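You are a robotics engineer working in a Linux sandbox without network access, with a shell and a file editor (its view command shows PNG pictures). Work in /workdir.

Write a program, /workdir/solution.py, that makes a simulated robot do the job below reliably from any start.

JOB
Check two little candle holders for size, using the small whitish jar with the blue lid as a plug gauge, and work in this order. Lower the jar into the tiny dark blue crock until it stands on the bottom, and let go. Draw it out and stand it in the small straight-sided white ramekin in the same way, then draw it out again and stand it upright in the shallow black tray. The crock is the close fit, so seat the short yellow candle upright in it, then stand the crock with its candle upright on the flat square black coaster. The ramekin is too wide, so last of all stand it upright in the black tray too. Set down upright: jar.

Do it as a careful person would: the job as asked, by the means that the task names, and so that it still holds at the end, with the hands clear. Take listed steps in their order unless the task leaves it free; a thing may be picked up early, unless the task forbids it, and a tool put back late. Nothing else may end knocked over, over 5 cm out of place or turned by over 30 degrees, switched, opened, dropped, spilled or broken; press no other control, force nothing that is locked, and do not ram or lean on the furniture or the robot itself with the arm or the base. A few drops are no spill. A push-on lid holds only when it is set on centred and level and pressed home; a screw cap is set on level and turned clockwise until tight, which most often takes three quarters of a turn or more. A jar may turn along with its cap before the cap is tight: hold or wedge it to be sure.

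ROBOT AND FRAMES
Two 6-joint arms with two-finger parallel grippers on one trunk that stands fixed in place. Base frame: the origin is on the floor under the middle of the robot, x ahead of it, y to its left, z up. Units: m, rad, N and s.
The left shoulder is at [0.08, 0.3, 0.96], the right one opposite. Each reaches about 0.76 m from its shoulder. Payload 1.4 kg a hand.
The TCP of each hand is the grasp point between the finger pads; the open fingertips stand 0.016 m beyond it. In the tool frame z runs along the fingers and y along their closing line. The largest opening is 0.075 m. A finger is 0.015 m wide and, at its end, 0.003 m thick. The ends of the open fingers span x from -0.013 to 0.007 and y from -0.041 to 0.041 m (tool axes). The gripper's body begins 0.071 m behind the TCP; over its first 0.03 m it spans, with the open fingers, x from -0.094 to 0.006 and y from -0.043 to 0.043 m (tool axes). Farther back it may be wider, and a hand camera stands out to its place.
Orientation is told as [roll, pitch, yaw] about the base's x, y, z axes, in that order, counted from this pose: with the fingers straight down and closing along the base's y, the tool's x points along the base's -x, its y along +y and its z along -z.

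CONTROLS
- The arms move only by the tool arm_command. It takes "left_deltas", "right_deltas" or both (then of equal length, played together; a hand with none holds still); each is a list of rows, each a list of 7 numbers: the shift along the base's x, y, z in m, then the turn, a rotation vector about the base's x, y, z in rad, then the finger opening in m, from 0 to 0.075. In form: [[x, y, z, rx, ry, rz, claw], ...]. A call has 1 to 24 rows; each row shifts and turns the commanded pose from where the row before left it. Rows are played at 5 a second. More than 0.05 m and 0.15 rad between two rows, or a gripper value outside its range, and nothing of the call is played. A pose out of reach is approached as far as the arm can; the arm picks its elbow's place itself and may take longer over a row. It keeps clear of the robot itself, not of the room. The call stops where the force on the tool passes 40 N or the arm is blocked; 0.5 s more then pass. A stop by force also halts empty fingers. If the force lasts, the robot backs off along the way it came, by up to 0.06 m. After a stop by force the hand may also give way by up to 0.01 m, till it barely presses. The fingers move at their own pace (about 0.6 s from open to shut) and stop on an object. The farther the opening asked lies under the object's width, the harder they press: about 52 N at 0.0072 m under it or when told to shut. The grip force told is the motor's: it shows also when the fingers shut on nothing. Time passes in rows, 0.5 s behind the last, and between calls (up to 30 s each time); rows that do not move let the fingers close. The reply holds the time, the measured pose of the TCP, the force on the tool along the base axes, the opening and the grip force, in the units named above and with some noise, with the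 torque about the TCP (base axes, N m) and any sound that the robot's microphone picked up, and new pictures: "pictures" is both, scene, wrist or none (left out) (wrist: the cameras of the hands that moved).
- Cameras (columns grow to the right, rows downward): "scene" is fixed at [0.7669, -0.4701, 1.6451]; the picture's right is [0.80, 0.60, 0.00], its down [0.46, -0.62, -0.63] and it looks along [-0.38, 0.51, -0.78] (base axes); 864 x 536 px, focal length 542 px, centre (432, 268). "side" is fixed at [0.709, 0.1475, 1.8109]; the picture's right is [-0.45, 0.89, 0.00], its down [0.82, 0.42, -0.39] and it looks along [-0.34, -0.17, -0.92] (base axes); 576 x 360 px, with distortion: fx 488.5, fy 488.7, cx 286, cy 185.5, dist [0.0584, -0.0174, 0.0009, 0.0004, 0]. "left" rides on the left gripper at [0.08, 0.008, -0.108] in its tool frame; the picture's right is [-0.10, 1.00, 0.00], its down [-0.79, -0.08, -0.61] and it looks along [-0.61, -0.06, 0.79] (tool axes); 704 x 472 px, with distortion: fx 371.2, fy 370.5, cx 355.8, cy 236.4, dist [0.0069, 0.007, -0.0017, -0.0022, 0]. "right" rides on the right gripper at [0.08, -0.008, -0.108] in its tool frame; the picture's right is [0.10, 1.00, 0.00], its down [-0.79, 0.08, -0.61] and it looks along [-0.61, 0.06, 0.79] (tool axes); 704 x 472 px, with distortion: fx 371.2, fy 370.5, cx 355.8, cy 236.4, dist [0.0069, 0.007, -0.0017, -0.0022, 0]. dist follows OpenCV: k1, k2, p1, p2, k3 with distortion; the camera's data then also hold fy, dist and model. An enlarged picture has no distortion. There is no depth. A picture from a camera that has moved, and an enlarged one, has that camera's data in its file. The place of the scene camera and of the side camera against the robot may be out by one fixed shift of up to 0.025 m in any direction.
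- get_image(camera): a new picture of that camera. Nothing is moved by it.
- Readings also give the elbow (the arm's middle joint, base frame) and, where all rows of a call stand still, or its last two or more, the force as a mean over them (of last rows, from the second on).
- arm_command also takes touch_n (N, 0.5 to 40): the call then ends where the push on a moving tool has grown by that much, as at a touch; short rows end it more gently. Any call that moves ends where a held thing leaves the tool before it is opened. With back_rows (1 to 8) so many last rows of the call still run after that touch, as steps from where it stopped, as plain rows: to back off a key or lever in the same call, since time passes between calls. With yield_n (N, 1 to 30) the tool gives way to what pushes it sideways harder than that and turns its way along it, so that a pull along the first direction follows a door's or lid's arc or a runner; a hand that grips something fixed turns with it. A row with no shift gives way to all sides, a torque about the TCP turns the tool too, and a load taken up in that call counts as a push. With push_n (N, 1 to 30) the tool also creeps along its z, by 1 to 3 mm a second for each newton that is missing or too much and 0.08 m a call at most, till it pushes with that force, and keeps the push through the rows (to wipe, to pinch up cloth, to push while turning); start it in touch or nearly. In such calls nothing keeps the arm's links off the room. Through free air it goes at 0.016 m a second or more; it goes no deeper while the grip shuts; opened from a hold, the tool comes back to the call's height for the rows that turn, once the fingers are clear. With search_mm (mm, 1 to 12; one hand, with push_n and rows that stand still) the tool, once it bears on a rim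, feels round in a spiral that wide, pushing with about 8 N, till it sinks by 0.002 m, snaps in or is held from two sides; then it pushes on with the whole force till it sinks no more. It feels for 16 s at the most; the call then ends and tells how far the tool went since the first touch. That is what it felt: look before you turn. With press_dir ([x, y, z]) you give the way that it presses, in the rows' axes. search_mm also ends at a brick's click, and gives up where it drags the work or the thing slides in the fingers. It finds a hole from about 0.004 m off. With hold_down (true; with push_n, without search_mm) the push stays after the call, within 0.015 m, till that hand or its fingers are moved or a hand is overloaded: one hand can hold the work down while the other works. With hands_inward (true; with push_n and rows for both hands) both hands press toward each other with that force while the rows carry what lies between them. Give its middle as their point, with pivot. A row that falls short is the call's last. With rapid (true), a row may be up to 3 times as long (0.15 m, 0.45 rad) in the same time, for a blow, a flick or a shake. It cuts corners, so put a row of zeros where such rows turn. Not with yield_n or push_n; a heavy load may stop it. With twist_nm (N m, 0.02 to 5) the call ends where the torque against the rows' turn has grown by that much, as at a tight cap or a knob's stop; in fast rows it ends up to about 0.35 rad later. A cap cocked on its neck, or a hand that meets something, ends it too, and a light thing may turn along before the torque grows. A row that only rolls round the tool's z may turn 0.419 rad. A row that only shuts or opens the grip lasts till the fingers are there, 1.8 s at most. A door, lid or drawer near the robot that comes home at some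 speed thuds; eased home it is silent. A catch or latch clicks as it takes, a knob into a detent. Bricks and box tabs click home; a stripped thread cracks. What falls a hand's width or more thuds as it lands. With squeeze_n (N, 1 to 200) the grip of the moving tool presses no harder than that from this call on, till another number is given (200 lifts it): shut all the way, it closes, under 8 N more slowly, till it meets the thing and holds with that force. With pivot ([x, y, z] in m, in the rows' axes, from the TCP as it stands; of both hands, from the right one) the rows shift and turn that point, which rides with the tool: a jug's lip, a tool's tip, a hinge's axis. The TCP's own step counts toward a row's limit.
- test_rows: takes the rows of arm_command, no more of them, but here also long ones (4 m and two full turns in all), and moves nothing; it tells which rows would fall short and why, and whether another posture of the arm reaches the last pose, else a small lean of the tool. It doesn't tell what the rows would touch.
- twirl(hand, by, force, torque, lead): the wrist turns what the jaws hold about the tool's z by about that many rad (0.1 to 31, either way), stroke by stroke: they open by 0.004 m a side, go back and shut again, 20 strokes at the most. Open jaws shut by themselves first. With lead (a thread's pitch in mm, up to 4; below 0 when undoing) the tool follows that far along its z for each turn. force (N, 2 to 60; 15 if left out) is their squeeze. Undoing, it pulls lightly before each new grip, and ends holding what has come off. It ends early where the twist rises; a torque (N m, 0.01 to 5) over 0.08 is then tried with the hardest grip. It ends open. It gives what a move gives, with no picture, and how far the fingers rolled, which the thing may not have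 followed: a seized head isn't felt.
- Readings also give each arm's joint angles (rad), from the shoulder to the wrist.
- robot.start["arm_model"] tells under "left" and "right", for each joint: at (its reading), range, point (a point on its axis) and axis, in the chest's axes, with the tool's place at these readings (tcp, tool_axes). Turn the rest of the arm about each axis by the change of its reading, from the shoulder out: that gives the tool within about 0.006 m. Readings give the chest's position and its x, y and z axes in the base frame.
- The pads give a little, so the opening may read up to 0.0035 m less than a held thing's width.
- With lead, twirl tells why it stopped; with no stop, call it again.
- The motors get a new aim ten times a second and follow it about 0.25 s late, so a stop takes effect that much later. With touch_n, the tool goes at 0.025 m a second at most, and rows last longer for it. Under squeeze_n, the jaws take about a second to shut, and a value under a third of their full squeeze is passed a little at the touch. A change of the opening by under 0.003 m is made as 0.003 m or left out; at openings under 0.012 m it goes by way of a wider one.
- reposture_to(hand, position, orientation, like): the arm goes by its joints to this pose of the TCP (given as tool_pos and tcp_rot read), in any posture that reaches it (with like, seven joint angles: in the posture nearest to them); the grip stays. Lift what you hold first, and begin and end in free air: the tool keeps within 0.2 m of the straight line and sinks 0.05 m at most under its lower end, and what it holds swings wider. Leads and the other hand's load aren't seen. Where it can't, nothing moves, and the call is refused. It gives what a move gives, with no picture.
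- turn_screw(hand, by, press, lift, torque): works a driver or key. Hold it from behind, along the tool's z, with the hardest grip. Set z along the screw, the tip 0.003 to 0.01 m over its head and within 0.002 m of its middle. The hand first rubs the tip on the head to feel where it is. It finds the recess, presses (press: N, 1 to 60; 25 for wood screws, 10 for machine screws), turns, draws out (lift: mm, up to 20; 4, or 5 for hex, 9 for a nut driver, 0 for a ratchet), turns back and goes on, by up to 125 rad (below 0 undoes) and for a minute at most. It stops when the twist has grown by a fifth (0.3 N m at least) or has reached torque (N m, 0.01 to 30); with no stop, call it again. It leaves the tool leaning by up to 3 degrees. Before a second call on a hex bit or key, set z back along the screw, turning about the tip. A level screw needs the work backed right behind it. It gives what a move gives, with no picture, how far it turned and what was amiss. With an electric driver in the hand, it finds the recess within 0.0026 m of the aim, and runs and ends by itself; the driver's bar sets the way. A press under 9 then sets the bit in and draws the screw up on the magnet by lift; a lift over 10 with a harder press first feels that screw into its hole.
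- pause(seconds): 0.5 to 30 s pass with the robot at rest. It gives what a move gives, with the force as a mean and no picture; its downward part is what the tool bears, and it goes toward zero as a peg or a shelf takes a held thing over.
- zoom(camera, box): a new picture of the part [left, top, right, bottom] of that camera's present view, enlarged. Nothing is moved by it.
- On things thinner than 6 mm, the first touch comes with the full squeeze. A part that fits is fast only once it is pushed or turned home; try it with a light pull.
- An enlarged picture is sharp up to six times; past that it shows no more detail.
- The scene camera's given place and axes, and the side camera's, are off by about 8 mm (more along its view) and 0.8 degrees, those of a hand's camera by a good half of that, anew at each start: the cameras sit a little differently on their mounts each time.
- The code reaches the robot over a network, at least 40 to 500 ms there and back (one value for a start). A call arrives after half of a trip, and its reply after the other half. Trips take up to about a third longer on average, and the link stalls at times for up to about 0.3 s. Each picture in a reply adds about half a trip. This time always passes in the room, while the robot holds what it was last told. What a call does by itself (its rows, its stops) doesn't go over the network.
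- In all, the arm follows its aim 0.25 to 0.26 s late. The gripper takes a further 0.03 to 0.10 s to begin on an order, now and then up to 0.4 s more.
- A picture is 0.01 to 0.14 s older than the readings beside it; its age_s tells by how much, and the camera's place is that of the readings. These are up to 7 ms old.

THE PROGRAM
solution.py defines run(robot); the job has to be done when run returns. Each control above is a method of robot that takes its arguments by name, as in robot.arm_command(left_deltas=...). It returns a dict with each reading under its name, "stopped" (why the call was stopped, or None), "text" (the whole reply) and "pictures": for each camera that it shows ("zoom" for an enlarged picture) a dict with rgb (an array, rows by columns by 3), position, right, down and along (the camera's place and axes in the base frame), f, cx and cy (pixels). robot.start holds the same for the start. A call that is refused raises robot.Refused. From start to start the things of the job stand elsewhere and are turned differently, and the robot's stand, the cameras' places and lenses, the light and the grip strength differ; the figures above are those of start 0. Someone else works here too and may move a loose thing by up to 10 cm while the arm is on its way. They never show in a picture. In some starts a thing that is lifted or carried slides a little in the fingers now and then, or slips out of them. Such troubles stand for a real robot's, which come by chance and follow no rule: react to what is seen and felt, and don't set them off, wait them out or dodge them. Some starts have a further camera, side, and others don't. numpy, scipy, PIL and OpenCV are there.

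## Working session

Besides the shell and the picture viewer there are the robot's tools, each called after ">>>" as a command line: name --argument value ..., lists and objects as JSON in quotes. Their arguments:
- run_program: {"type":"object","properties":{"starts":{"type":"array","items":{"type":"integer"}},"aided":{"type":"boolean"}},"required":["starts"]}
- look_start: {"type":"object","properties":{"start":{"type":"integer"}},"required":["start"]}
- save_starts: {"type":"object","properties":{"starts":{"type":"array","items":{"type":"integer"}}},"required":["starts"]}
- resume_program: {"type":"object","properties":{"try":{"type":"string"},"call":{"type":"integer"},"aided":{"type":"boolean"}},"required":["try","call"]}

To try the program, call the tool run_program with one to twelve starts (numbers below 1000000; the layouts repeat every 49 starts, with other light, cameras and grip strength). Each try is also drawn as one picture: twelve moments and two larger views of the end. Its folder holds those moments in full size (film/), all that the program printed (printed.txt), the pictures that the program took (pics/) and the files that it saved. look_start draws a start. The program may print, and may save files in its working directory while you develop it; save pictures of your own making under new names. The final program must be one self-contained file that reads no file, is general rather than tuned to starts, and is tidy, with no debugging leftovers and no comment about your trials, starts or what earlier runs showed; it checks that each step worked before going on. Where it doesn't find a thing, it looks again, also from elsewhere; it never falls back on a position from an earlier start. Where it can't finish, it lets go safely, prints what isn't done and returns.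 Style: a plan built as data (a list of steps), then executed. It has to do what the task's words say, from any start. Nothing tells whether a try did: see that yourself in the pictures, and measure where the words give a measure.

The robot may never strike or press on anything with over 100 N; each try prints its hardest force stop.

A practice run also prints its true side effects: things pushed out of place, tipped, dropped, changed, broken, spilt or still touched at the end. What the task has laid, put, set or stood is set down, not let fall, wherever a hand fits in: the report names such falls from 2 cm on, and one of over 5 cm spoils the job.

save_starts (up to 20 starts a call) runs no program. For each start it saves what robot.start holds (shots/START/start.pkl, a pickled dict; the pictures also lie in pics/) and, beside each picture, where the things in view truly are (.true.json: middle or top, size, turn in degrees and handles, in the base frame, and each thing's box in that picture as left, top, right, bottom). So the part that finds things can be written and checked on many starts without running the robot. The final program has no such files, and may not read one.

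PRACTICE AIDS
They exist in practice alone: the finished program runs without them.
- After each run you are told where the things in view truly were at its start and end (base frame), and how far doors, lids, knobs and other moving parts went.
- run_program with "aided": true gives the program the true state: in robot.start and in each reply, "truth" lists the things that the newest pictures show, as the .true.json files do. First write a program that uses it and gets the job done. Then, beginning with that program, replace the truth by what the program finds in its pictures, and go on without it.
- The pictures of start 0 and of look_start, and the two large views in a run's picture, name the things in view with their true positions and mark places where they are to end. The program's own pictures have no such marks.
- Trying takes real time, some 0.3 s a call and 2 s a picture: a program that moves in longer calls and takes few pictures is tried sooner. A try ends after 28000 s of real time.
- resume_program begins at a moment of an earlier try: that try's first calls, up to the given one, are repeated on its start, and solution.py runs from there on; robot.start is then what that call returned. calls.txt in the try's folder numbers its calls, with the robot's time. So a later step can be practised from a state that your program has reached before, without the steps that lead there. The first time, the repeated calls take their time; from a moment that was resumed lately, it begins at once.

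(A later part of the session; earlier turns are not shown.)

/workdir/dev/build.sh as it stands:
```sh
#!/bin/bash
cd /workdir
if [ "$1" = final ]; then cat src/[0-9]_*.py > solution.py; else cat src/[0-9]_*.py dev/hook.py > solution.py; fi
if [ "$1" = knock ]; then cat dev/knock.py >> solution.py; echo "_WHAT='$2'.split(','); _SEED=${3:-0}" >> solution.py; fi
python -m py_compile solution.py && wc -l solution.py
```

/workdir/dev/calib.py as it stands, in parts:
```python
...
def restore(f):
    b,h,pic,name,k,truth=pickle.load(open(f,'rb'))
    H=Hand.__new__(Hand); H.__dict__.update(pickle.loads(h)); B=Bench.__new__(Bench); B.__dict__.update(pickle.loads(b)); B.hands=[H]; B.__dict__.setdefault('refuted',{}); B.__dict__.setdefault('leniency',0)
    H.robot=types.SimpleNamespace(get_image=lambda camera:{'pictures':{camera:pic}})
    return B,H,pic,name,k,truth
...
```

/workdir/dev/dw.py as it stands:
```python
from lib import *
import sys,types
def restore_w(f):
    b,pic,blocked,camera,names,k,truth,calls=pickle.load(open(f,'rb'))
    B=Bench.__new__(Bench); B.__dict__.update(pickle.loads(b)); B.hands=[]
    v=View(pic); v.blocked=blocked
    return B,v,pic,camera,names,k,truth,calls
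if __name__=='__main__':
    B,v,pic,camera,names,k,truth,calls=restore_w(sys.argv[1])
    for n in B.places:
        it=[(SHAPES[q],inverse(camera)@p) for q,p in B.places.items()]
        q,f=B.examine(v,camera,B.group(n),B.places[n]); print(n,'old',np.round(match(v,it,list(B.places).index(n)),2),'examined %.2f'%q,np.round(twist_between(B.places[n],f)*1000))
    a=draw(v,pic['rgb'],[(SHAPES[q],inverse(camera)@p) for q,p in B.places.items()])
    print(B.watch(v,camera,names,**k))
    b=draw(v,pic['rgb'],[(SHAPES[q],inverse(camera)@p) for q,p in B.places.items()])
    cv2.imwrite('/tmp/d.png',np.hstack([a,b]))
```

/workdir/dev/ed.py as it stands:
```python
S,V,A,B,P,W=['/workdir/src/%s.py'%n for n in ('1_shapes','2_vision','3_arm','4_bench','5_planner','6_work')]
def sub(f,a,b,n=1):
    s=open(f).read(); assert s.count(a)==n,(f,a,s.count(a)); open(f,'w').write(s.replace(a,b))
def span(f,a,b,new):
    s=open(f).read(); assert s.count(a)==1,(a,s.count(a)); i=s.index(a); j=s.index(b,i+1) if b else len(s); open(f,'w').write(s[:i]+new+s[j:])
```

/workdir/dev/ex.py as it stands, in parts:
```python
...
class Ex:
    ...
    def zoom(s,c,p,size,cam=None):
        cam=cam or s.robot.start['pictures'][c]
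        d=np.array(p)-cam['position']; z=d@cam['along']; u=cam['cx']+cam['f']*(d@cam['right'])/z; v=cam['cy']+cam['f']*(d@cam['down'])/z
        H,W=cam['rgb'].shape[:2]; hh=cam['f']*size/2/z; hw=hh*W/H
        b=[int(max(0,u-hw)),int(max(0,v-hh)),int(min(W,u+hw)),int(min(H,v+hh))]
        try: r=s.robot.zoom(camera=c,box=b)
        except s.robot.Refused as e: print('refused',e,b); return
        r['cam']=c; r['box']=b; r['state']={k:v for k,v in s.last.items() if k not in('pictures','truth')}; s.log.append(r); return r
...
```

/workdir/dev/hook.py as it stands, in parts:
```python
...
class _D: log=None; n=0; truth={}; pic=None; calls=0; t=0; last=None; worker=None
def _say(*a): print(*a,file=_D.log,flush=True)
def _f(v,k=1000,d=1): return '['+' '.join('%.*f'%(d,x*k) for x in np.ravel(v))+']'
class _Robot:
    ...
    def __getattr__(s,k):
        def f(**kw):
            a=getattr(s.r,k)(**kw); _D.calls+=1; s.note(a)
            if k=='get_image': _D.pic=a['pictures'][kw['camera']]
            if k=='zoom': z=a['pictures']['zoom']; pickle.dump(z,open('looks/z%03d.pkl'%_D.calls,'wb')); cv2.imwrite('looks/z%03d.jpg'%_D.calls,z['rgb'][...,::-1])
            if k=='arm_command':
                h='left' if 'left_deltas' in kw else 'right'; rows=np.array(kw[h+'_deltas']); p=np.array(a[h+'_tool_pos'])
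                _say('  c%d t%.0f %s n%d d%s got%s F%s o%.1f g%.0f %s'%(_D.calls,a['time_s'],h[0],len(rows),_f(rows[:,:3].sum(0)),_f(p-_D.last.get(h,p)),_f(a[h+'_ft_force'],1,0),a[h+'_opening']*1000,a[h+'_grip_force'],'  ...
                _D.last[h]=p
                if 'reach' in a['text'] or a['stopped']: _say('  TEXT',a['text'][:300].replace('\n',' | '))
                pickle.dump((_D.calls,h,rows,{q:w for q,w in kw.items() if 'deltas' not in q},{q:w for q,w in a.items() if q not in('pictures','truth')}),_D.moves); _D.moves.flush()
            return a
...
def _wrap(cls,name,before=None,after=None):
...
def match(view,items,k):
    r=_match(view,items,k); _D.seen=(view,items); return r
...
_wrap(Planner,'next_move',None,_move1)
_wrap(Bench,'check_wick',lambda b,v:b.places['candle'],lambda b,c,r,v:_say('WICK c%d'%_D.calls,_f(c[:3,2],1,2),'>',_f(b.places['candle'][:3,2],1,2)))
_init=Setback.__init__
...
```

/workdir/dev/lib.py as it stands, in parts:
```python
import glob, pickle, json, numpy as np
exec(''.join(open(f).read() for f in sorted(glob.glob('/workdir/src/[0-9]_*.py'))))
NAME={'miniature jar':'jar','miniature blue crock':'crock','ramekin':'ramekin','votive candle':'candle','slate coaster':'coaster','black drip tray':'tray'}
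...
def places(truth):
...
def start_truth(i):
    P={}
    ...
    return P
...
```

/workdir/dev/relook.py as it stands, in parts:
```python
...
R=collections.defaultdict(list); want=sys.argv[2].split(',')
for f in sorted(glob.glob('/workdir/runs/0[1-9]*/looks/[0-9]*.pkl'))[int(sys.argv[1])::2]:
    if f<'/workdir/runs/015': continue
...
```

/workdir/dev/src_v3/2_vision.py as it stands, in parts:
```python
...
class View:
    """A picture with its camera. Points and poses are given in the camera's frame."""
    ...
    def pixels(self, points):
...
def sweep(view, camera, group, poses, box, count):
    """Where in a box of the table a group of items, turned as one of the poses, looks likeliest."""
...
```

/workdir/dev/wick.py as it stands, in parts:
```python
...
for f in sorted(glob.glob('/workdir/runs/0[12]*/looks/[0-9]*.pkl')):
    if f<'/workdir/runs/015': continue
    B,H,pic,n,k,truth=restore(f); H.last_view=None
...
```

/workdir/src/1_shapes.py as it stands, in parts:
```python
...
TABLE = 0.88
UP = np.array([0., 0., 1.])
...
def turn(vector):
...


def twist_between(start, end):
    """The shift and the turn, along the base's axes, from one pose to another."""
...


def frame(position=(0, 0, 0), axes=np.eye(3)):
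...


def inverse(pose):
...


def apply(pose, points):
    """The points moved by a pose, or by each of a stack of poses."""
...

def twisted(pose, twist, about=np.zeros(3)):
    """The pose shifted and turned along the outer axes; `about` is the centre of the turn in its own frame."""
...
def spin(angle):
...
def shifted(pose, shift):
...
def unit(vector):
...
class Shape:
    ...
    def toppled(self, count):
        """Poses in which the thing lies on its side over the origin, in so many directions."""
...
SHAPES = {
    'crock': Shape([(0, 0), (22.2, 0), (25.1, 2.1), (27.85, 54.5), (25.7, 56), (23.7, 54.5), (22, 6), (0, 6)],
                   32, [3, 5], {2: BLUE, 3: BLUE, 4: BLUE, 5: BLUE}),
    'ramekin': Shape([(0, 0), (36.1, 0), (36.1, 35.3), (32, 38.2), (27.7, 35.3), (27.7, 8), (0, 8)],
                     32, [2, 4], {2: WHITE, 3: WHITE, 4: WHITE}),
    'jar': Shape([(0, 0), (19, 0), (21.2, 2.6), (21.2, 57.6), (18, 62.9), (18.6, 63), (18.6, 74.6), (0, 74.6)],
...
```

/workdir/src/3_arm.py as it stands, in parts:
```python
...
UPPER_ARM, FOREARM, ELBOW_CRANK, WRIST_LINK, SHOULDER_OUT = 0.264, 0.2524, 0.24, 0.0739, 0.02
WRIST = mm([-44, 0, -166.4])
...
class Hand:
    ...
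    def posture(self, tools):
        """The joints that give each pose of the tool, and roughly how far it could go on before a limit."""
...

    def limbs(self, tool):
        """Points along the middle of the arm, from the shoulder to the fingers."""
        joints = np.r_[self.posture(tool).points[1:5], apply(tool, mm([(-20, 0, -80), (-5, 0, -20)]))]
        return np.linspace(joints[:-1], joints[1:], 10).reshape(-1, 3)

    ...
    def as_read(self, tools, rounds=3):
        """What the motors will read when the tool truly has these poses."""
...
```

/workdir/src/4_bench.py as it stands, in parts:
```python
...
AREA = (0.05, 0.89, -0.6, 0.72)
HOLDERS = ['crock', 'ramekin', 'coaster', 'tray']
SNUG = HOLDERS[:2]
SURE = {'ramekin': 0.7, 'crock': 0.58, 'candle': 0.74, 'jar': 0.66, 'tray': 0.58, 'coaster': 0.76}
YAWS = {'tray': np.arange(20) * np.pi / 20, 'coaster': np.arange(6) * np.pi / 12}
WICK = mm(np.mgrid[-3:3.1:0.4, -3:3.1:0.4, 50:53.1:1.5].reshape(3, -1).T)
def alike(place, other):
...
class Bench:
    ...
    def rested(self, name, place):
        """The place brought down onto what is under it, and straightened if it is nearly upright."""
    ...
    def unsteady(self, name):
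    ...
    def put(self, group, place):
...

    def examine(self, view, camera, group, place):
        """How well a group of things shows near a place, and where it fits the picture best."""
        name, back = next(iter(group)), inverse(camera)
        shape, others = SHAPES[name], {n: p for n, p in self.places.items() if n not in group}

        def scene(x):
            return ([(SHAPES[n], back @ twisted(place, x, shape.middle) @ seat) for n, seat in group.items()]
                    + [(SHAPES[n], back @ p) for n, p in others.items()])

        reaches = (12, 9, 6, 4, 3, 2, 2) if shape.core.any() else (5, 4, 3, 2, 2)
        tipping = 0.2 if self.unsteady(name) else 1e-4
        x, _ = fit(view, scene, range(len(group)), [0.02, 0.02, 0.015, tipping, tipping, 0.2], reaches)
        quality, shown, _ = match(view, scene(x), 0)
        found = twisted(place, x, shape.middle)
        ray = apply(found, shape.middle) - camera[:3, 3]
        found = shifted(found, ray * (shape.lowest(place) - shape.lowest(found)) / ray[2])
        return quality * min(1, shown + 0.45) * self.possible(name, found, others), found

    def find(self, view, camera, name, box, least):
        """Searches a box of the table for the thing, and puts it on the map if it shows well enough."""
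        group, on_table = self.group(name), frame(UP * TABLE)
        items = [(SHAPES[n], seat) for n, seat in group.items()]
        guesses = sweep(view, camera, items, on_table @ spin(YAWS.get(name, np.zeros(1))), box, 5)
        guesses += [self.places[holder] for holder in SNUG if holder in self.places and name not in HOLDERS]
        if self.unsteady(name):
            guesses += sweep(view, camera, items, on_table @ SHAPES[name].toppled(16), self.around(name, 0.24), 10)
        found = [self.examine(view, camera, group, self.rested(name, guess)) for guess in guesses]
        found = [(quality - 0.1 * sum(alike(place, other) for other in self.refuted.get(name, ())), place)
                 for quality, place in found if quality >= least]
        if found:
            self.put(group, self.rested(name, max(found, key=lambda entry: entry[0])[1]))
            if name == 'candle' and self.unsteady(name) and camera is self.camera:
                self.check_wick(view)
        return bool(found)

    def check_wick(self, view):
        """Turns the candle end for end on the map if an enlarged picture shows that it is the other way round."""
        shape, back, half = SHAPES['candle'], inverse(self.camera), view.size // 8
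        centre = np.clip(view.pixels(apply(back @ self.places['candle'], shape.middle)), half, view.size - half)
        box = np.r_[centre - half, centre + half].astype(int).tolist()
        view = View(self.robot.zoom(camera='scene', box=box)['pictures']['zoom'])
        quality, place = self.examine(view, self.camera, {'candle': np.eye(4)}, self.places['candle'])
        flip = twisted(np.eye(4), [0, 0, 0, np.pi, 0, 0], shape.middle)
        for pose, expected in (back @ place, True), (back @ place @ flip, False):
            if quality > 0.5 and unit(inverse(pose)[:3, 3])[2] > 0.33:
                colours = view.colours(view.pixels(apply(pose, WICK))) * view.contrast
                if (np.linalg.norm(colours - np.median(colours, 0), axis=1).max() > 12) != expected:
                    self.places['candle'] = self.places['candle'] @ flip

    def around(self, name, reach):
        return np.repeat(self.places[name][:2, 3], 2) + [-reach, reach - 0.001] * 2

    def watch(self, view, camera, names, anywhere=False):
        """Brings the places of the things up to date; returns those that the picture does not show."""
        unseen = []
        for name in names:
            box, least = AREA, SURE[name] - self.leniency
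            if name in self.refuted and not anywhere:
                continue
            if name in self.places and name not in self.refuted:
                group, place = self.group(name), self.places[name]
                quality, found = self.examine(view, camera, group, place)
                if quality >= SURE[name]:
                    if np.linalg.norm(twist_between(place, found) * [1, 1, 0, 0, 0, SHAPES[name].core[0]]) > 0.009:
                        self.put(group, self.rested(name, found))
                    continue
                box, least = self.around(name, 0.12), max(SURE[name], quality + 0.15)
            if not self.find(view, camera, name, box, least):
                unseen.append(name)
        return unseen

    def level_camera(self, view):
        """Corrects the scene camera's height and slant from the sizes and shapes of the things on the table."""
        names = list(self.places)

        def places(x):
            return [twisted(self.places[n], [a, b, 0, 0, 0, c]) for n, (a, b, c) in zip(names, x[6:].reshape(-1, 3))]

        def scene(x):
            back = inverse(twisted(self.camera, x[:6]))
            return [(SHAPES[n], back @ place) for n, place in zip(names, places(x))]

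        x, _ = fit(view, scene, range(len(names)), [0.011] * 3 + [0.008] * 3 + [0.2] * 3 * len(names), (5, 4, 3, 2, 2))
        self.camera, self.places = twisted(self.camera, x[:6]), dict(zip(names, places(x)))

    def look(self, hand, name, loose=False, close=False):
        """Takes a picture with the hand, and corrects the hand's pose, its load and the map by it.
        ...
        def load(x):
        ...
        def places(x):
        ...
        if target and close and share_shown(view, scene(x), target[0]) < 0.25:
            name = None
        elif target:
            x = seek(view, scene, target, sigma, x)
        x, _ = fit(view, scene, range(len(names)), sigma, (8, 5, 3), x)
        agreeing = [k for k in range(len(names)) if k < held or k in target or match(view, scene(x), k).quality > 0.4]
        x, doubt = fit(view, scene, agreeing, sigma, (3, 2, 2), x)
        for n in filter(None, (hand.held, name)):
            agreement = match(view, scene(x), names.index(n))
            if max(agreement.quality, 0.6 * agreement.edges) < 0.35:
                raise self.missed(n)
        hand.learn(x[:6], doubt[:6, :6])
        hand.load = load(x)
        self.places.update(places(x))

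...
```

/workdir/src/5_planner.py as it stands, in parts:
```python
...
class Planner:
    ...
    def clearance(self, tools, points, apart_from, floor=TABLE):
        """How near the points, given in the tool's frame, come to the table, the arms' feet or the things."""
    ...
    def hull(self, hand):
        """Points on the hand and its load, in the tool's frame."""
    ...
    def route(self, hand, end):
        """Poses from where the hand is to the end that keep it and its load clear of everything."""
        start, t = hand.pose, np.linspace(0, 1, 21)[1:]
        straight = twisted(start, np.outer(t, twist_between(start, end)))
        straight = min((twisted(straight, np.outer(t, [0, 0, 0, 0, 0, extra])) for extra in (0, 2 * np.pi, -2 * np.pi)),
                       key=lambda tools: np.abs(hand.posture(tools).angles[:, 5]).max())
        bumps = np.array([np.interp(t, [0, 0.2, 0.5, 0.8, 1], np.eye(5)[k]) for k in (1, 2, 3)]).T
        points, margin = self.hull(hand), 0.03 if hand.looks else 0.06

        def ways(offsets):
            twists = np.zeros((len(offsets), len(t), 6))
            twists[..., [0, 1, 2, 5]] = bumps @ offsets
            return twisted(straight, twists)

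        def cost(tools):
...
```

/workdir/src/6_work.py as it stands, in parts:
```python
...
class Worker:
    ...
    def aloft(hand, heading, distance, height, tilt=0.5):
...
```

View /tmp/m.png

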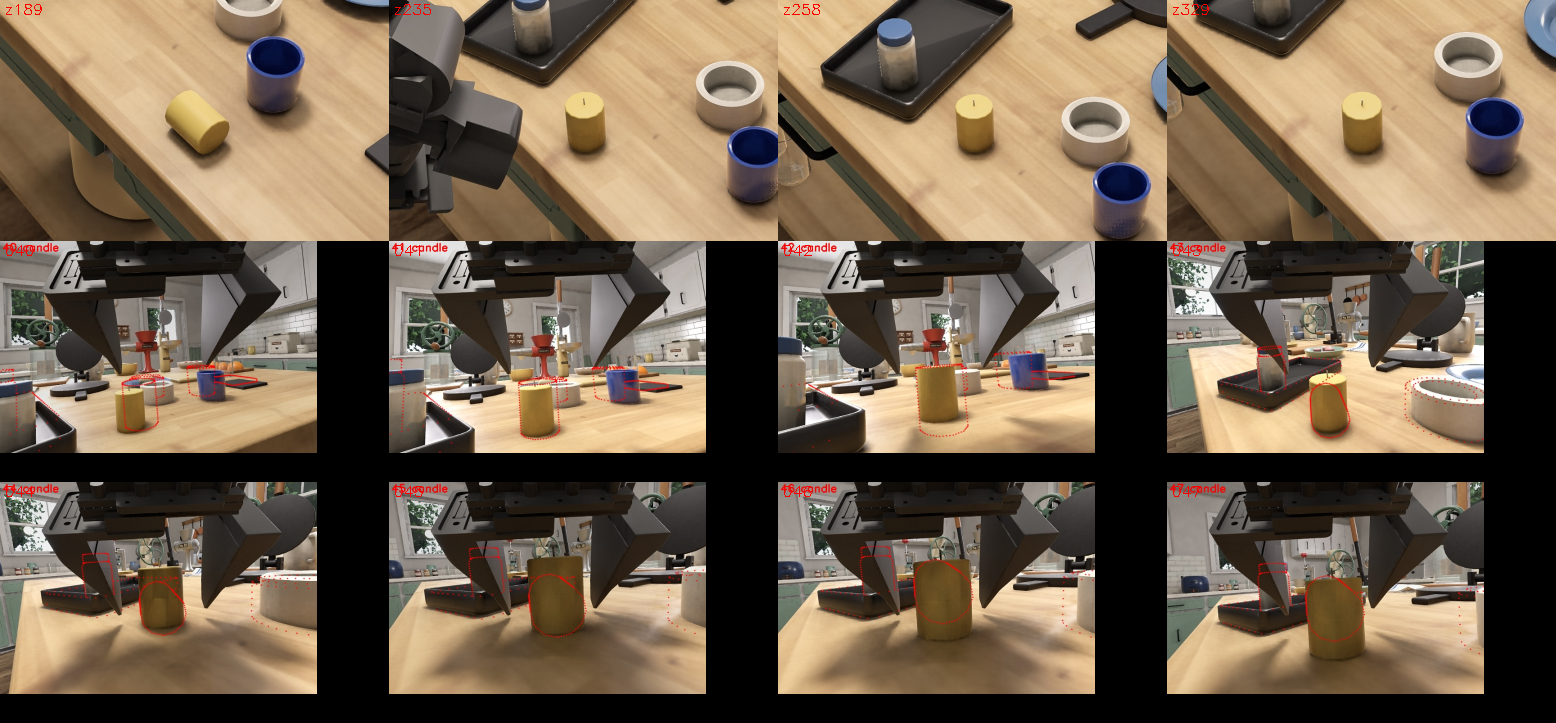

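```bash
cd /workdir/dev && cat > qual.py <<'E'
from calib import *
import collections,lib
R=[]; om=lib.match
def m(view,items,k):
    r=om(view,items,k); lib.last=(view,items); return r
lib.match=m
for f in sorted(glob.glob('/workdir/runs/0[1-9]*/looks/[0-9]*.pkl'))[int(sys.argv[1])::2]:
    if f<'/workdir/runs/015': continue
    B,H,pic,n,k,truth=restore(f); H.last_view=None; err=''
    try: B.look(H,n,**k)
    except Setback as e: err='FAIL'
    v,items=lib.last; nm=[[q for q in SHAPES if SHAPES[q] is sh][0] for sh,_ in items]
    R.append((f[14:].replace('looks/','')[:-4],n,H.held,k,err,{q:tuple(om(v,items,j)) for j,q in enumerate(nm)}))
pickle.dump(R,open('/tmp/q%s.pkl'%sys.argv[1],'wb'))
E
cat > qual2.py <<'E'
import pickle,collections,numpy as np
R=pickle.load(open('/tmp/q0.pkl','rb'))+pickle.load(open('/tmp/q1.pkl','rb')); D=collections.defaultdict(list)
for f,n,h,k,err,M in R:
    if n in M and not (k.get('close') and M[n][1]<0.25): D[n,'target'].append((round(float(M[n][2]),2),round(float(M[n][0]),2),round(float(M[n][1]),1),f[:3]+f[9:]))
    if h: D[h,'held'].append((round(float(M[h][2]),2),round(float(M[h][0]),2),round(float(M[h][1]),1),f[:3]+f[9:]))
for k,v in sorted(D.items()):
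    v.sort(); print(k,len(v),'median',v[len(v)//2][0],' '.join('%.2f/%.2f/%.1f@%s'%x for x in v[:13 if k[0]=='candle' else 4]))
E
export OMP_NUM_THREADS=1; (python qual.py 0 & python qual.py 1; wait); python qual2.py
```

```text
('candle', 'held') 81 median 0.92 0.27/0.27/0.5@02327/050 0.28/0.28/0.6@02327/049 0.78/0.78/0.5@02122/046 0.79/0.79/0.8@01918/029 0.81/0.81/0.6@01918/032 0.82/0.82/0.8@01615/031 0.83/0.83/0.8@01918/030 0.84/0.84/0.8@01716/032 0.84/0.84/0.9@02327/036 0.85/0.85/0.5@0157/032 0.85/0.85/0.5@01615/032 0.85/0.85/0.5@0169/032 0.85/0.85/0.8@01918/031
('candle', 'target') 103 median 0.87 0.36/0.36/1.0@02327/045 0.37/0.37/1.0@02327/044 0.38/0.38/1.0@02327/046 0.38/0.38/1.0@02327/047 0.38/0.38/1.0@02327/048 0.45/0.45/1.0@02327/043 0.46/0.46/1.0@02327/040 0.51/0.51/1.0@02327/041 0.54/0.54/1.0@02327/042 0.68/0.68/1.0@02020/027 0.70/0.70/1.0@01612/029 0.73/0.73/1.0@0157/028 0.73/0.73/1.0@01817/037
('coaster', 'target') 48 median 0.91 0.79/0.67/0.6@02020/038 0.83/0.79/0.7@02020/037 0.86/0.86/0.6@01613/038 0.86/0.86/0.6@01918/038
('crock', 'held') 48 median 0.84 0.61/0.61/0.7@02020/037 0.64/0.64/0.8@01918/037 0.71/0.71/0.8@01612/042 0.71/0.71/0.8@0168/037
('crock', 'target') 188 median 0.91 0.60/0.60/1.0@02327/059 0.74/0.74/0.5@01918/007 0.77/0.76/0.7@01918/032 0.77/0.77/0.5@01716/011
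('jar', 'held') 182 median 0.84 0.69/0.69/0.8@01612/014 0.70/0.70/0.9@01612/015 0.71/0.71/0.8@01817/026 0.72/0.72/0.8@01614/014
('jar', 'target') 238 median 0.85 0.68/0.68/1.0@01612/005 0.68/0.68/1.0@02327/003 0.69/0.69/1.0@02327/004 0.70/0.70/0.9@01817/004
('ramekin', 'held') 48 median 0.86 0.68/0.68/0.8@0157/044 0.75/0.75/0.7@02020/046 0.76/0.76/0.8@0157/045 0.78/0.78/0.8@01817/055
('ramekin', 'target') 121 median 0.92 0.71/0.71/0.8@02020/043 0.73/0.73/1.0@02122/061 0.75/0.75/0.3@02020/016 0.75/0.75/1.0@0169/047
('tray', 'target') 95 median 0.9 0.62/0.62/0.7@0157/044 0.66/0.66/0.3@01918/044 0.70/0.70/0.6@02327/070 0.72/0.72/0.6@01716/049
```

```bash
cd /workdir/dev && python - <<'E'
from ed import *
span(B,"    def find(self, view, camera, name, box, least):","    def around(",'''    def find(self, view, camera, name, box, least):
        """Searches a box of the table for the thing, and puts it on the map if it shows well enough."""
        group, on_table = self.group(name), frame(UP * TABLE)
        items = [(SHAPES[n], seat) for n, seat in group.items()]
        guesses = sweep(view, camera, items, on_table @ spin(YAWS.get(name, np.zeros(1))), box, 5)
        guesses += [self.places[holder] for holder in SNUG if holder in self.places and name not in HOLDERS]
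        if self.unsteady(name):
            guesses += sweep(view, camera, items, on_table @ SHAPES[name].toppled(16), self.around(name, 0.24), 10)
        found = [self.examine(view, camera, group, self.rested(name, guess)) for guess in guesses]
        found = [(quality - 0.1 * sum(alike(place, other) for other in self.refuted.get(name, ())), place)
                 for quality, place in found if quality >= least]
        if found:
            self.put(group, self.rested(name, max(found, key=lambda entry: entry[0])[1]))
        return bool(found)

    def look_closer(self, view, name):
        """Tells from an enlarged part of the scene camera's view how a thing lies that may have toppled."""
        shape, group, half = SHAPES[name], self.group(name), view.size // 6
        middle = apply(self.places[name], shape.middle)
        centre = np.clip(view.pixels(apply(inverse(self.camera), middle)), half, view.size - half)
        box = np.r_[centre - half, centre + half].astype(int).tolist()
        view = View(self.robot.zoom(camera='scene', box=box)['pictures']['zoom'])
        guesses = [shifted(pose, middle - apply(pose, shape.middle)) for pose in [np.eye(4), *shape.toppled(16)]]
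        found = [self.examine(view, self.camera, group, self.rested(name, guess)) for guess in guesses]
        quality, place = max(found, key=lambda entry: entry[0])
        if quality > 0.55:
            self.put(group, self.rested(name, self.wick_up(view, place) if name == 'candle' else place))

    def wick_up(self, view, place):
        """The candle's place, turned end for end if the picture shows that its wick is at the other end."""
        ends = [place, place @ twisted(np.eye(4), [0, 0, 0, np.pi, 0, 0], SHAPES['candle'].middle)]
        for near, far in ends, ends[::-1]:
            if unit(apply(inverse(near), self.camera[:3, 3]))[2] > 0.33:
                colours = view.colours(view.pixels(apply(inverse(self.camera) @ near, WICK))) * view.contrast
                return near if np.linalg.norm(colours - np.median(colours, 0), axis=1).max() > 12 else far
        return place

''')
span(B,"    def watch(","    def level_camera(",'''    def watch(self, view, camera, names, anywhere=False):
        """Brings the places of the things up to date; returns those that the picture does not show.

        A thing is sought near its place on the map, unless it has none, or is astray and `anywhere` is set.
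        """
        unseen = []
        for name in names:
            box, least = AREA, SURE[name] - self.leniency
            if name in self.places and not (anywhere and name in self.refuted):
                group, place = self.group(name), self.places[name]
                quality, found = self.examine(view, camera, group, place)
                if quality >= SURE[name]:
                    if np.linalg.norm(twist_between(place, found) * [1, 1, 0, 0, 0, SHAPES[name].core[0]]) > 0.009:
                        self.put(group, self.rested(name, found))
                    continue
                box, least = self.around(name, 0.12), max(SURE[name], quality + 0.15)
            if not self.find(view, camera, name, box, least):
                unseen.append(name)
            elif self.unsteady(name) and camera is self.camera:
                self.look_closer(view, name)
        return unseen

''')
sub(B,"""            agreement = match(view, scene(x), names.index(n))
            if max(agreement.quality, 0.6 * agreement.edges) < 0.35:
""","""            if match(view, scene(x), names.index(n)).edges < 0.57 - self.leniency:
""")
s=open('hook.py').read()
s=s.replace("_wrap(Bench,'check_wick',lambda b,v:b.places['candle'],lambda b,c,r,v:_say('WICK c%d'%_D.calls,_f(c[:3,2],1,2),'>',_f(b.places['candle'][:3,2],1,2)))","_wrap(Bench,'look_closer',lambda b,v,n:b.places[n],lambda b,c,r,v,n:_say('ZOOM c%d'%_D.calls,n,_f(c[:3,2],1,2),'>',_f(b.places[n][:3,2],1,2)))")
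s=s.replace("_D.pic=a['pictures'][kw['camera']]","_D.pic=a['pictures'][kw['camera']]")
open('hook.py','w').write(s)
E
cat > tz.py <<'E'
from dw import *
import time
run='/workdir/runs/023_start27/looks/'
for w,z in (('w013','z189'),('w016','z235'),('w018','z258'),('w023','z329')):
    B,v,pic,camera,names,k,truth,calls=restore_w(run+w+'.pkl'); zp=pickle.load(open(run+z+'.pkl','rb'))
    B.robot=types.SimpleNamespace(zoom=lambda **k:{'pictures':{'zoom':zp}})
    ex=B.examine
    def e(view,*a):
        r=ex(view,*a); L.append((view.focal[0]>1000,round(float(r[0]),2),np.round(r[1][:3,2],1).tolist())); return r
    B.examine=e; L=[]; t=time.time()
    B.watch(v,B.camera,['candle'],**k); print(w,np.round(B.places['candle'][:3,2],2),'%.1fs'%(time.time()-t)); print('  ',sorted([l[1:] for l in L if not l[0]])[::-1][:4]); print('  ',L[-17][1:],sorted([l[1:] for l in L if l[0]])[::-1][:6])
E
OMP_NUM_THREADS=1 python tz.py
```

```text
w013 [ 0.01  1.   -0.  ] 1.5s
   [(0.99, [0.0, 1.0, -0.1]), (0.99, [-0.0, -1.0, -0.0]), (0.6, [-0.1, -0.1, 1.0]), (0.59, [0.4, 0.9, -0.1])]
   (0.14, [0.0, 0.0, 1.0]) [(0.99, [0.0, 1.0, -0.0]), (0.94, [-0.0, -1.0, -0.0]), (0.42, [0.3, 0.9, 0.1]), (0.33, [-0.3, 1.0, -0.1]), (0.33, [-0.3, -0.9, 0.0]), (0.3, [0.6, 0.8, 0.1])]
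w016 [0. 0. 1.] 1.7s
   [(1.0, [0.6, 0.8, 0.0]), (1.0, [0.6, 0.8, 0.0]), (1.0, [0.5, 0.8, 0.0]), (1.0, [-0.0, -0.0, 1.0])]
   (0.96, [-0.0, -0.0, 1.0]) [(0.96, [-0.0, -0.0, 1.0]), (0.55, [0.6, 0.8, 0.1]), (0.52, [0.5, 0.8, 0.2]), (0.46, [-0.6, -0.8, -0.1]), (0.45, [-0.5, -0.8, -0.1]), (0.24, [-0.9, 0.5, 0.0])]
w018 [0. 0. 1.] 1.6s
   [(0.99, [0.6, 0.8, 0.1]), (0.99, [0.6, 0.8, 0.1]), (0.99, [-0.0, 0.0, 1.0]), (0.87, [-0.6, -0.8, -0.1])]
   (0.94, [-0.0, -0.0, 1.0]) [(0.94, [-0.0, -0.0, 1.0]), (0.81, [0.6, 0.8, 0.1]), (0.79, [0.6, 0.8, 0.1]), (0.66, [-0.6, -0.8, -0.1]), (0.66, [-0.6, -0.8, -0.1]), (0.33, [0.8, -0.6, -0.0])]
w023 [0. 0. 1.] 1.5s
   [(1.0, [0.0, 0.0, 1.0]), (1.0, [0.0, 0.0, 1.0]), (0.99, [0.6, 0.8, 0.0]), (0.97, [0.6, 0.8, 0.0])]
   (0.93, [-0.0, -0.0, 1.0]) [(0.93, [-0.0, -0.0, 1.0]), (0.72, [0.6, 0.8, 0.1]), (0.57, [0.6, 0.8, 0.1]), (0.43, [-0.6, -0.8, -0.1]), (0.31, [-0.5, -0.8, 0.0]), (0.29, [0.8, -0.6, 0.0])]
```

```bash
cd /workdir/dev && python - <<'E'
from ed import *
sub(B,"self.group(name), view.size // 6","self.group(name), view.size // 8")
sub(B,"def examine(self, view, camera, group, place):","def examine(self, view, camera, group, place, enlarged=False):")
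sub(B,"if shape.core.any() else (5, 4, 3, 2, 2)","if enlarged or shape.core.any() else (5, 4, 3, 2, 2)")
sub(B,"self.examine(view, self.camera, group, self.rested(name, guess)) for","self.examine(view, self.camera, group, self.rested(name, guess), enlarged=True) for")
sub(A,"""    def limbs(self, tool):""","""    def by_joints(self, start, end, shares):
        \"\"\"The poses of the tool while all joints turn evenly from one pose to another.\"\"\"
        first, last = self.posture(np.array([start, end])).angles
        angles = first + np.outer(shares, last - first) + [0, 0, -ELBOW_CRANK, ELBOW_CRANK, -np.pi / 2, 0]
        links = [[SHOULDER_OUT, 0, 0], UPPER_ARM * UP, FOREARM * UP, WRIST_LINK * UP, np.zeros(3), -WRIST]
        tools = frame(self.base)
        for angle, axis, link in zip(angles.T, np.eye(3)[[2, 1, 1, 1, 0, 2]], links):
            tools = tools @ frame(axes=turn(np.outer(angle, axis))) @ frame(link)
        return tools

    def limbs(self, tool):""")
sub(P,"""        bumps = np.array(""","""        if hand.posture(hand.as_read(straight, 1)).spare.min() < 0:
            straight = hand.by_joints(start, end, t)
        bumps = np.array(""")
E
cat > tr.py <<'E'
from calib import *
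B,H,pic,n,k,truth=restore('/workdir/runs/023_start27/looks/039.pkl'); B.hands=[H]; PL=Planner(B,[H]); H.load={}
end=Worker.aloft(H,np.radians(70),0.25,0.17); j=H.by_joints(H.pose,end,np.array([0,1.])); print(np.abs(j[0]-H.pose).max(),np.abs(j[1]-end).max())
r=PL.route(H,end); print(np.round(H.posture(H.as_read(r)).spare,3)); print(np.round(r[::3,:3,3],3)); print(np.round(PL.clearance(r,PL.hull(H),()),3))
E
export OMP_NUM_THREADS=1; python tr.py; python tz.py; ./build.sh knock crock 2
```

```text
4.440892098500626e-16 3.3306690738754696e-16
[0.041 0.048 0.052 0.052 0.046 0.04  0.035 0.032 0.029 0.027 0.027 0.026
 0.026 0.026 0.026 0.026 0.029 0.031 0.034 0.036]
[[0.477 0.137 0.966]
 [0.423 0.231 1.008]
 [0.374 0.337 1.02 ]
 [0.302 0.414 1.027]
 [0.256 0.465 1.041]
 [0.213 0.488 1.052]
 [0.159 0.523 1.055]]
[0.028 0.04  0.066 0.101 0.104 0.106 0.109 0.112 0.114 0.112 0.1   0.088
 0.075 0.063 0.05  0.038 0.034 0.032 0.031 0.031]
1621 solution.pyTraceback (most recent call last):
  File "/workdir/dev/tz.py", line 11, in <module>
    B.watch(v,B.camera,['candle'],**k); print(w,np.round(B.places['candle'][:3,2],2),'%.1fs'%(time.time()-t)); print('  ',sorted([l[1:] for l in L if not l[0]])[::-1][:4]); print('  ',L[-17][1:],sorted([l[1:] for l in L if l[0]])[::-1][:6])
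    ~~~~~~~^^^^^^^^^^^^^^^^^^^^^^^^^^^
  File "<string>", line 886, in watch
  File "<string>", line 850, in look_closer
TypeError: e() got an unexpected keyword argument 'enlarged'
```

```bash
cd /workdir/dev && sed -i 's/def e(view,\*a):/def e(view,*a,**k):/; s/r=ex(view,\*a)/r=ex(view,*a,**k)/' tz.py && OMP_NUM_THREADS=1 python tz.py | cut -c1-150
```

```text
w013 [ 0.02  1.   -0.  ] 1.7s
   [(0.99, [0.0, 1.0, -0.1]), (0.99, [-0.0, -1.0, -0.0]), (0.6, [-0.1, -0.1, 1.0]), (0.59, [0.4, 0.9, -0.1])]
   (0.25, [-0.0, 0.2, 1.0]) [(0.99, [0.0, 1.0, 0.0]), (0.99, [0.0, 1.0, -0.0]), (0.99, [0.0, 1.0, -0.0]), (0.94, [-0.0, -1.0, -0.0]), (0.94, [-0.0, -1
w016 [0. 0. 1.] 1.8s
   [(1.0, [0.6, 0.8, 0.0]), (1.0, [0.6, 0.8, 0.0]), (1.0, [0.5, 0.8, 0.0]), (1.0, [-0.0, -0.0, 1.0])]
   (0.96, [-0.0, -0.0, 1.0]) [(0.96, [-0.0, -0.0, 1.0]), (0.71, [0.5, 0.8, 0.1]), (0.66, [0.5, 0.8, 0.1]), (0.66, [-0.6, -0.8, -0.0]), (0.63, [-0.5, -
w018 [0. 0. 1.] 1.8s
   [(0.99, [0.6, 0.8, 0.1]), (0.99, [0.6, 0.8, 0.1]), (0.99, [-0.0, 0.0, 1.0]), (0.87, [-0.6, -0.8, -0.1])]
   (0.94, [-0.0, -0.0, 1.0]) [(0.94, [-0.0, -0.0, 1.0]), (0.8, [0.6, 0.8, 0.1]), (0.79, [0.6, 0.8, 0.1]), (0.66, [-0.6, -0.8, -0.1]), (0.66, [-0.6, -0
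w023 [0. 0. 1.] 1.7s
   [(1.0, [0.0, 0.0, 1.0]), (1.0, [0.0, 0.0, 1.0]), (0.99, [0.6, 0.8, 0.0]), (0.97, [0.6, 0.8, 0.0])]
   (0.93, [-0.0, -0.0, 1.0]) [(0.93, [-0.0, -0.0, 1.0]), (0.76, [0.6, 0.8, 0.1]), (0.71, [0.6, 0.8, 0.1]), (0.64, [-0.6, -0.8, -0.1]), (0.6, [-0.6, -0
```

>>> run_program --starts '[28]' --aided true

```text
start 28: the program ran to its end; ended at 750 s after 406 calls; force stops 0; side effects: none; picture: runs/024_start28/film.png
truly, at the start (base frame, m): miniature jar middle [0.491, 0.172, 0.917], turned 21.0 degrees; blue pot top [0.607, -0.004, 0.886], turned -135.0 degrees; ramekin top [0.477, 0.075, 0.888], turned -172.0 degrees; black drip tray middle [0.542, 0.331, 0.892], turned -95.0 degrees; votive candle middle [0.484, -0.18, 0.905], turned 27.0 degrees; miniature blue crock middle [0.607, -0.004, 0.908], turned -135.0 degrees; slate coaster middle [0.633, -0.167, 0.884], turned 17.0 degrees; ramekin middle [0.477, 0.075, 0.897], turned -172.0 degrees; canning table middle drawer middle [0.606, 0.45, 0.743], slid to 0.0 (shut 0.0, open 0.36); canning table right drawer middle [0.606, -0.143, 0.743], slid to 0.0 (shut 0.0, open 0.36)
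truly, at the end (base frame, m): miniature jar middle [0.547, 0.401, 0.921], turned 53.0 degrees; blue pot top [0.635, -0.165, 0.894], turned 151.0 degrees; ramekin top [0.528, 0.288, 0.892], turned -141.0 degrees; black drip tray middle [0.542, 0.331, 0.892], turned -95.0 degrees; votive candle middle [0.636, -0.165, 0.919], turned -22.0 degrees; miniature blue crock middle [0.635, -0.165, 0.916], turned 151.0 degrees; slate coaster middle [0.633, -0.167, 0.884], turned 17.0 degrees; ramekin middle [0.528, 0.288, 0.901], turned -141.0 degrees
truly, parts that move: canning table middle drawer slides from 0 (shut) to 360 (open) mm: 0 at the start, 0 to 0 on the way, 0 at the end; canning table right drawer slides from 0 (shut) to 360 (open) mm: 0 at the start, 0 to 0 on the way, 0 at the end; citrus press lever turns from 0 (shut) to 85 (open) degrees: 0 at the start, 0 to 0 on the way, 0 at the end
Setback: laid down on purpose.
Setback: the candle is not where it should be.
```

```bash
cd /workdir && grep -v '^  c' runs/024_start28/dbg.txt | cut -c1-260 | sed -n '/KNOCK/,$p' | grep -v TEXT | sed 's/maperr.*jar\[[^]]*\]//' | cut -c1-190 | head -36
```

```text
KNOCK crock [600.0 -25.0 0.0] [-0.87 0.50 0.00] cost 4.8
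W13 c191 unseen [] moved []  can[17 -1]
L34 c192 r crock: ram 0.93/0.3 cro 0.78/0.9 tra 0.94/0.4 coa 0.00/0.0 can 0.00/0.5 | jump[0.9 0.8 0.1][-0.0 0.2 -0.1] 0.4s 
L35 c198 r crock: cro 0.81/1.0 tra 0.83/0.4 can 0.00/0.0 | jump[0.4 0.1 1.0][-0.2 0.0 0.0] 0.3s 
L36 c201 r crock: cro 0.79/1.0 tra 0.56/0.3 can 0.00/0.0 | jump[0.4 -0.8 0.3][-0.0 -0.0 -0.0] 0.2s 
W14 c210 unseen ['ramekin'] moved [] 
L37 c211 r None: cro 0.80/0.8 can 0.00/0.0 ram 0.00/0.0 tra 0.00/0.0 coa 0.60/0.4 | jump[1.8 0.2 0.8][0.1 -0.3 -0.2] slip[-0.8 -0.3 1.5] lean91.9 0.3s 
L38 c215 r None: cro 0.81/0.8 can 0.00/0.0 ram 0.00/0.0 tra 0.00/0.0 coa 0.85/0.2 | jump[1.6 1.0 0.2][0.1 -0.2 -0.0] slip[-0.1 0.0 0.1] lean89.8 0.3s 
L39 c218 r None: cro 0.79/0.8 can 0.00/0.0 ram 0.91/0.0 tra 0.00/0.0 coa 0.75/0.2 | jump[0.8 0.1 -2.3][-0.1 -0.0 -0.2] slip[0.0 0.1 0.0] lean89.8 0.3s 
L40 c226 r crock: ram 0.73/0.5 tra 0.42/0.1 cro 0.65/0.8 can 0.66/0.5 | jump[0.2 -0.8 0.9][-0.1 -0.3 -0.2] z29.0 lean90.9 0.4s 
SETBACK c226 laid down on purpose
ZOOM c232 crock [0.91 -0.41 -0.03] > [-0.86 0.51 0.02]
W15 c232 unseen ['candle'] moved ['crock[50 -20]', 'candle[45 -15]']  cro[19 0] can[21 0] crock axis[-0.86 0.51 0.02] truetilt 88
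W16 c235 unseen ['candle'] moved []  cro[19 0] can[21 0] crock axis[-0.86 0.51 0.02] truetilt 88
W17 c238 unseen ['candle'] moved []  cro[19 0] can[21 0] crock axis[-0.86 0.51 0.02] truetilt 88
W18 c242 unseen ['candle'] moved []  cro[19 0] can[21 0] crock axis[-0.86 0.51 0.02] truetilt 88
W19 c244 unseen ['candle'] moved []  cro[19 0] can[21 0] crock axis[-0.86 0.51 0.02] truetilt 88
W20 c246 unseen ['candle'] moved []  cro[19 0] can[21 0] crock axis[-0.86 0.51 0.02] truetilt 88
W21 c249 unseen ['candle'] moved []  cro[19 0] can[21 0] crock axis[-0.86 0.51 0.02] truetilt 88
W22 c251 unseen ['candle'] moved []  cro[19 0] can[21 0] crock axis[-0.86 0.51 0.02] truetilt 88
W23 c253 unseen ['candle'] moved []  cro[19 0] can[21 0] crock axis[-0.86 0.51 0.02] truetilt 88
SETBACK c255 the candle is not where it should be
ZOOM c257 crock [0.46 0.87 -0.16] > [-0.85 0.52 0.06]
W24 c257 unseen ['candle'] moved ['crock[-1 -1]', 'candle[-1 -1]']  cro[19 -0] can[21 -0] crock axis[-0.85 0.52 0.06] truetilt 88 candle axis[-0.86 0.51 0.07] truetilt 90
W25 c260 unseen ['candle'] moved []  cro[19 -0] can[21 -0] crock axis[-0.85 0.52 0.06] truetilt 88 candle axis[-0.86 0.51 0.07] truetilt 90
W26 c263 unseen ['candle'] moved []  cro[19 -0] can[21 -0] crock axis[-0.85 0.52 0.06] truetilt 88 candle axis[-0.86 0.51 0.07] truetilt 90
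W27 c267 unseen ['candle'] moved []  cro[19 -0] can[21 -0] crock axis[-0.85 0.52 0.06] truetilt 88 candle axis[-0.86 0.51 0.07] truetilt 90
W28 c269 unseen ['candle'] moved []  cro[19 -0] can[21 -0] crock axis[-0.85 0.52 0.06] truetilt 88 candle axis[-0.86 0.51 0.07] truetilt 90
W29 c271 unseen ['candle'] moved []  cro[19 -0] can[21 -0] crock axis[-0.85 0.52 0.06] truetilt 88 candle axis[-0.86 0.51 0.07] truetilt 90
W30 c275 unseen ['candle'] moved []  cro[19 -0] can[21 -0] crock axis[-0.85 0.52 0.06] truetilt 88 candle axis[-0.86 0.51 0.07] truetilt 90
W31 c277 unseen ['candle'] moved []  cro[19 -0] can[21 -0] crock axis[-0.85 0.52 0.06] truetilt 88 candle axis[-0.86 0.51 0.07] truetilt 90
W32 c279 unseen ['candle'] moved []  cro[19 -0] can[21 -0] crock axis[-0.85 0.52 0.06] truetilt 88 candle axis[-0.86 0.51 0.07] truetilt 90
MOVE right crock > None [475 -150 0] tilt -50 effort 8.3 
W33 c284 unseen ['candle'] moved []  cro[19 -0] can[21 -0] crock axis[-0.85 0.52 0.06] truetilt 88 candle axis[-0.86 0.51 0.07] truetilt 90
L41 c285 r crock: coa 0.97/0.7 cro 0.78/1.0 can 0.75/0.7 | jump[7.6 -0.2 -0.8][-0.7 0.8 0.4] z25.4 lean88.5 0.4s 
L42 c291 r crock: coa 0.96/0.5 cro 0.72/1.0 can 0.68/0.9 | jump[-0.3 0.1 -0.3][0.2 0.2 0.2] z25.1 lean88.4 0.3s 
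```

```bash
cd /workdir && rm -rf dev/src_v4 && cp -r src dev/src_v4 && dev/build.sh
```

```text
1593 solution.py
```

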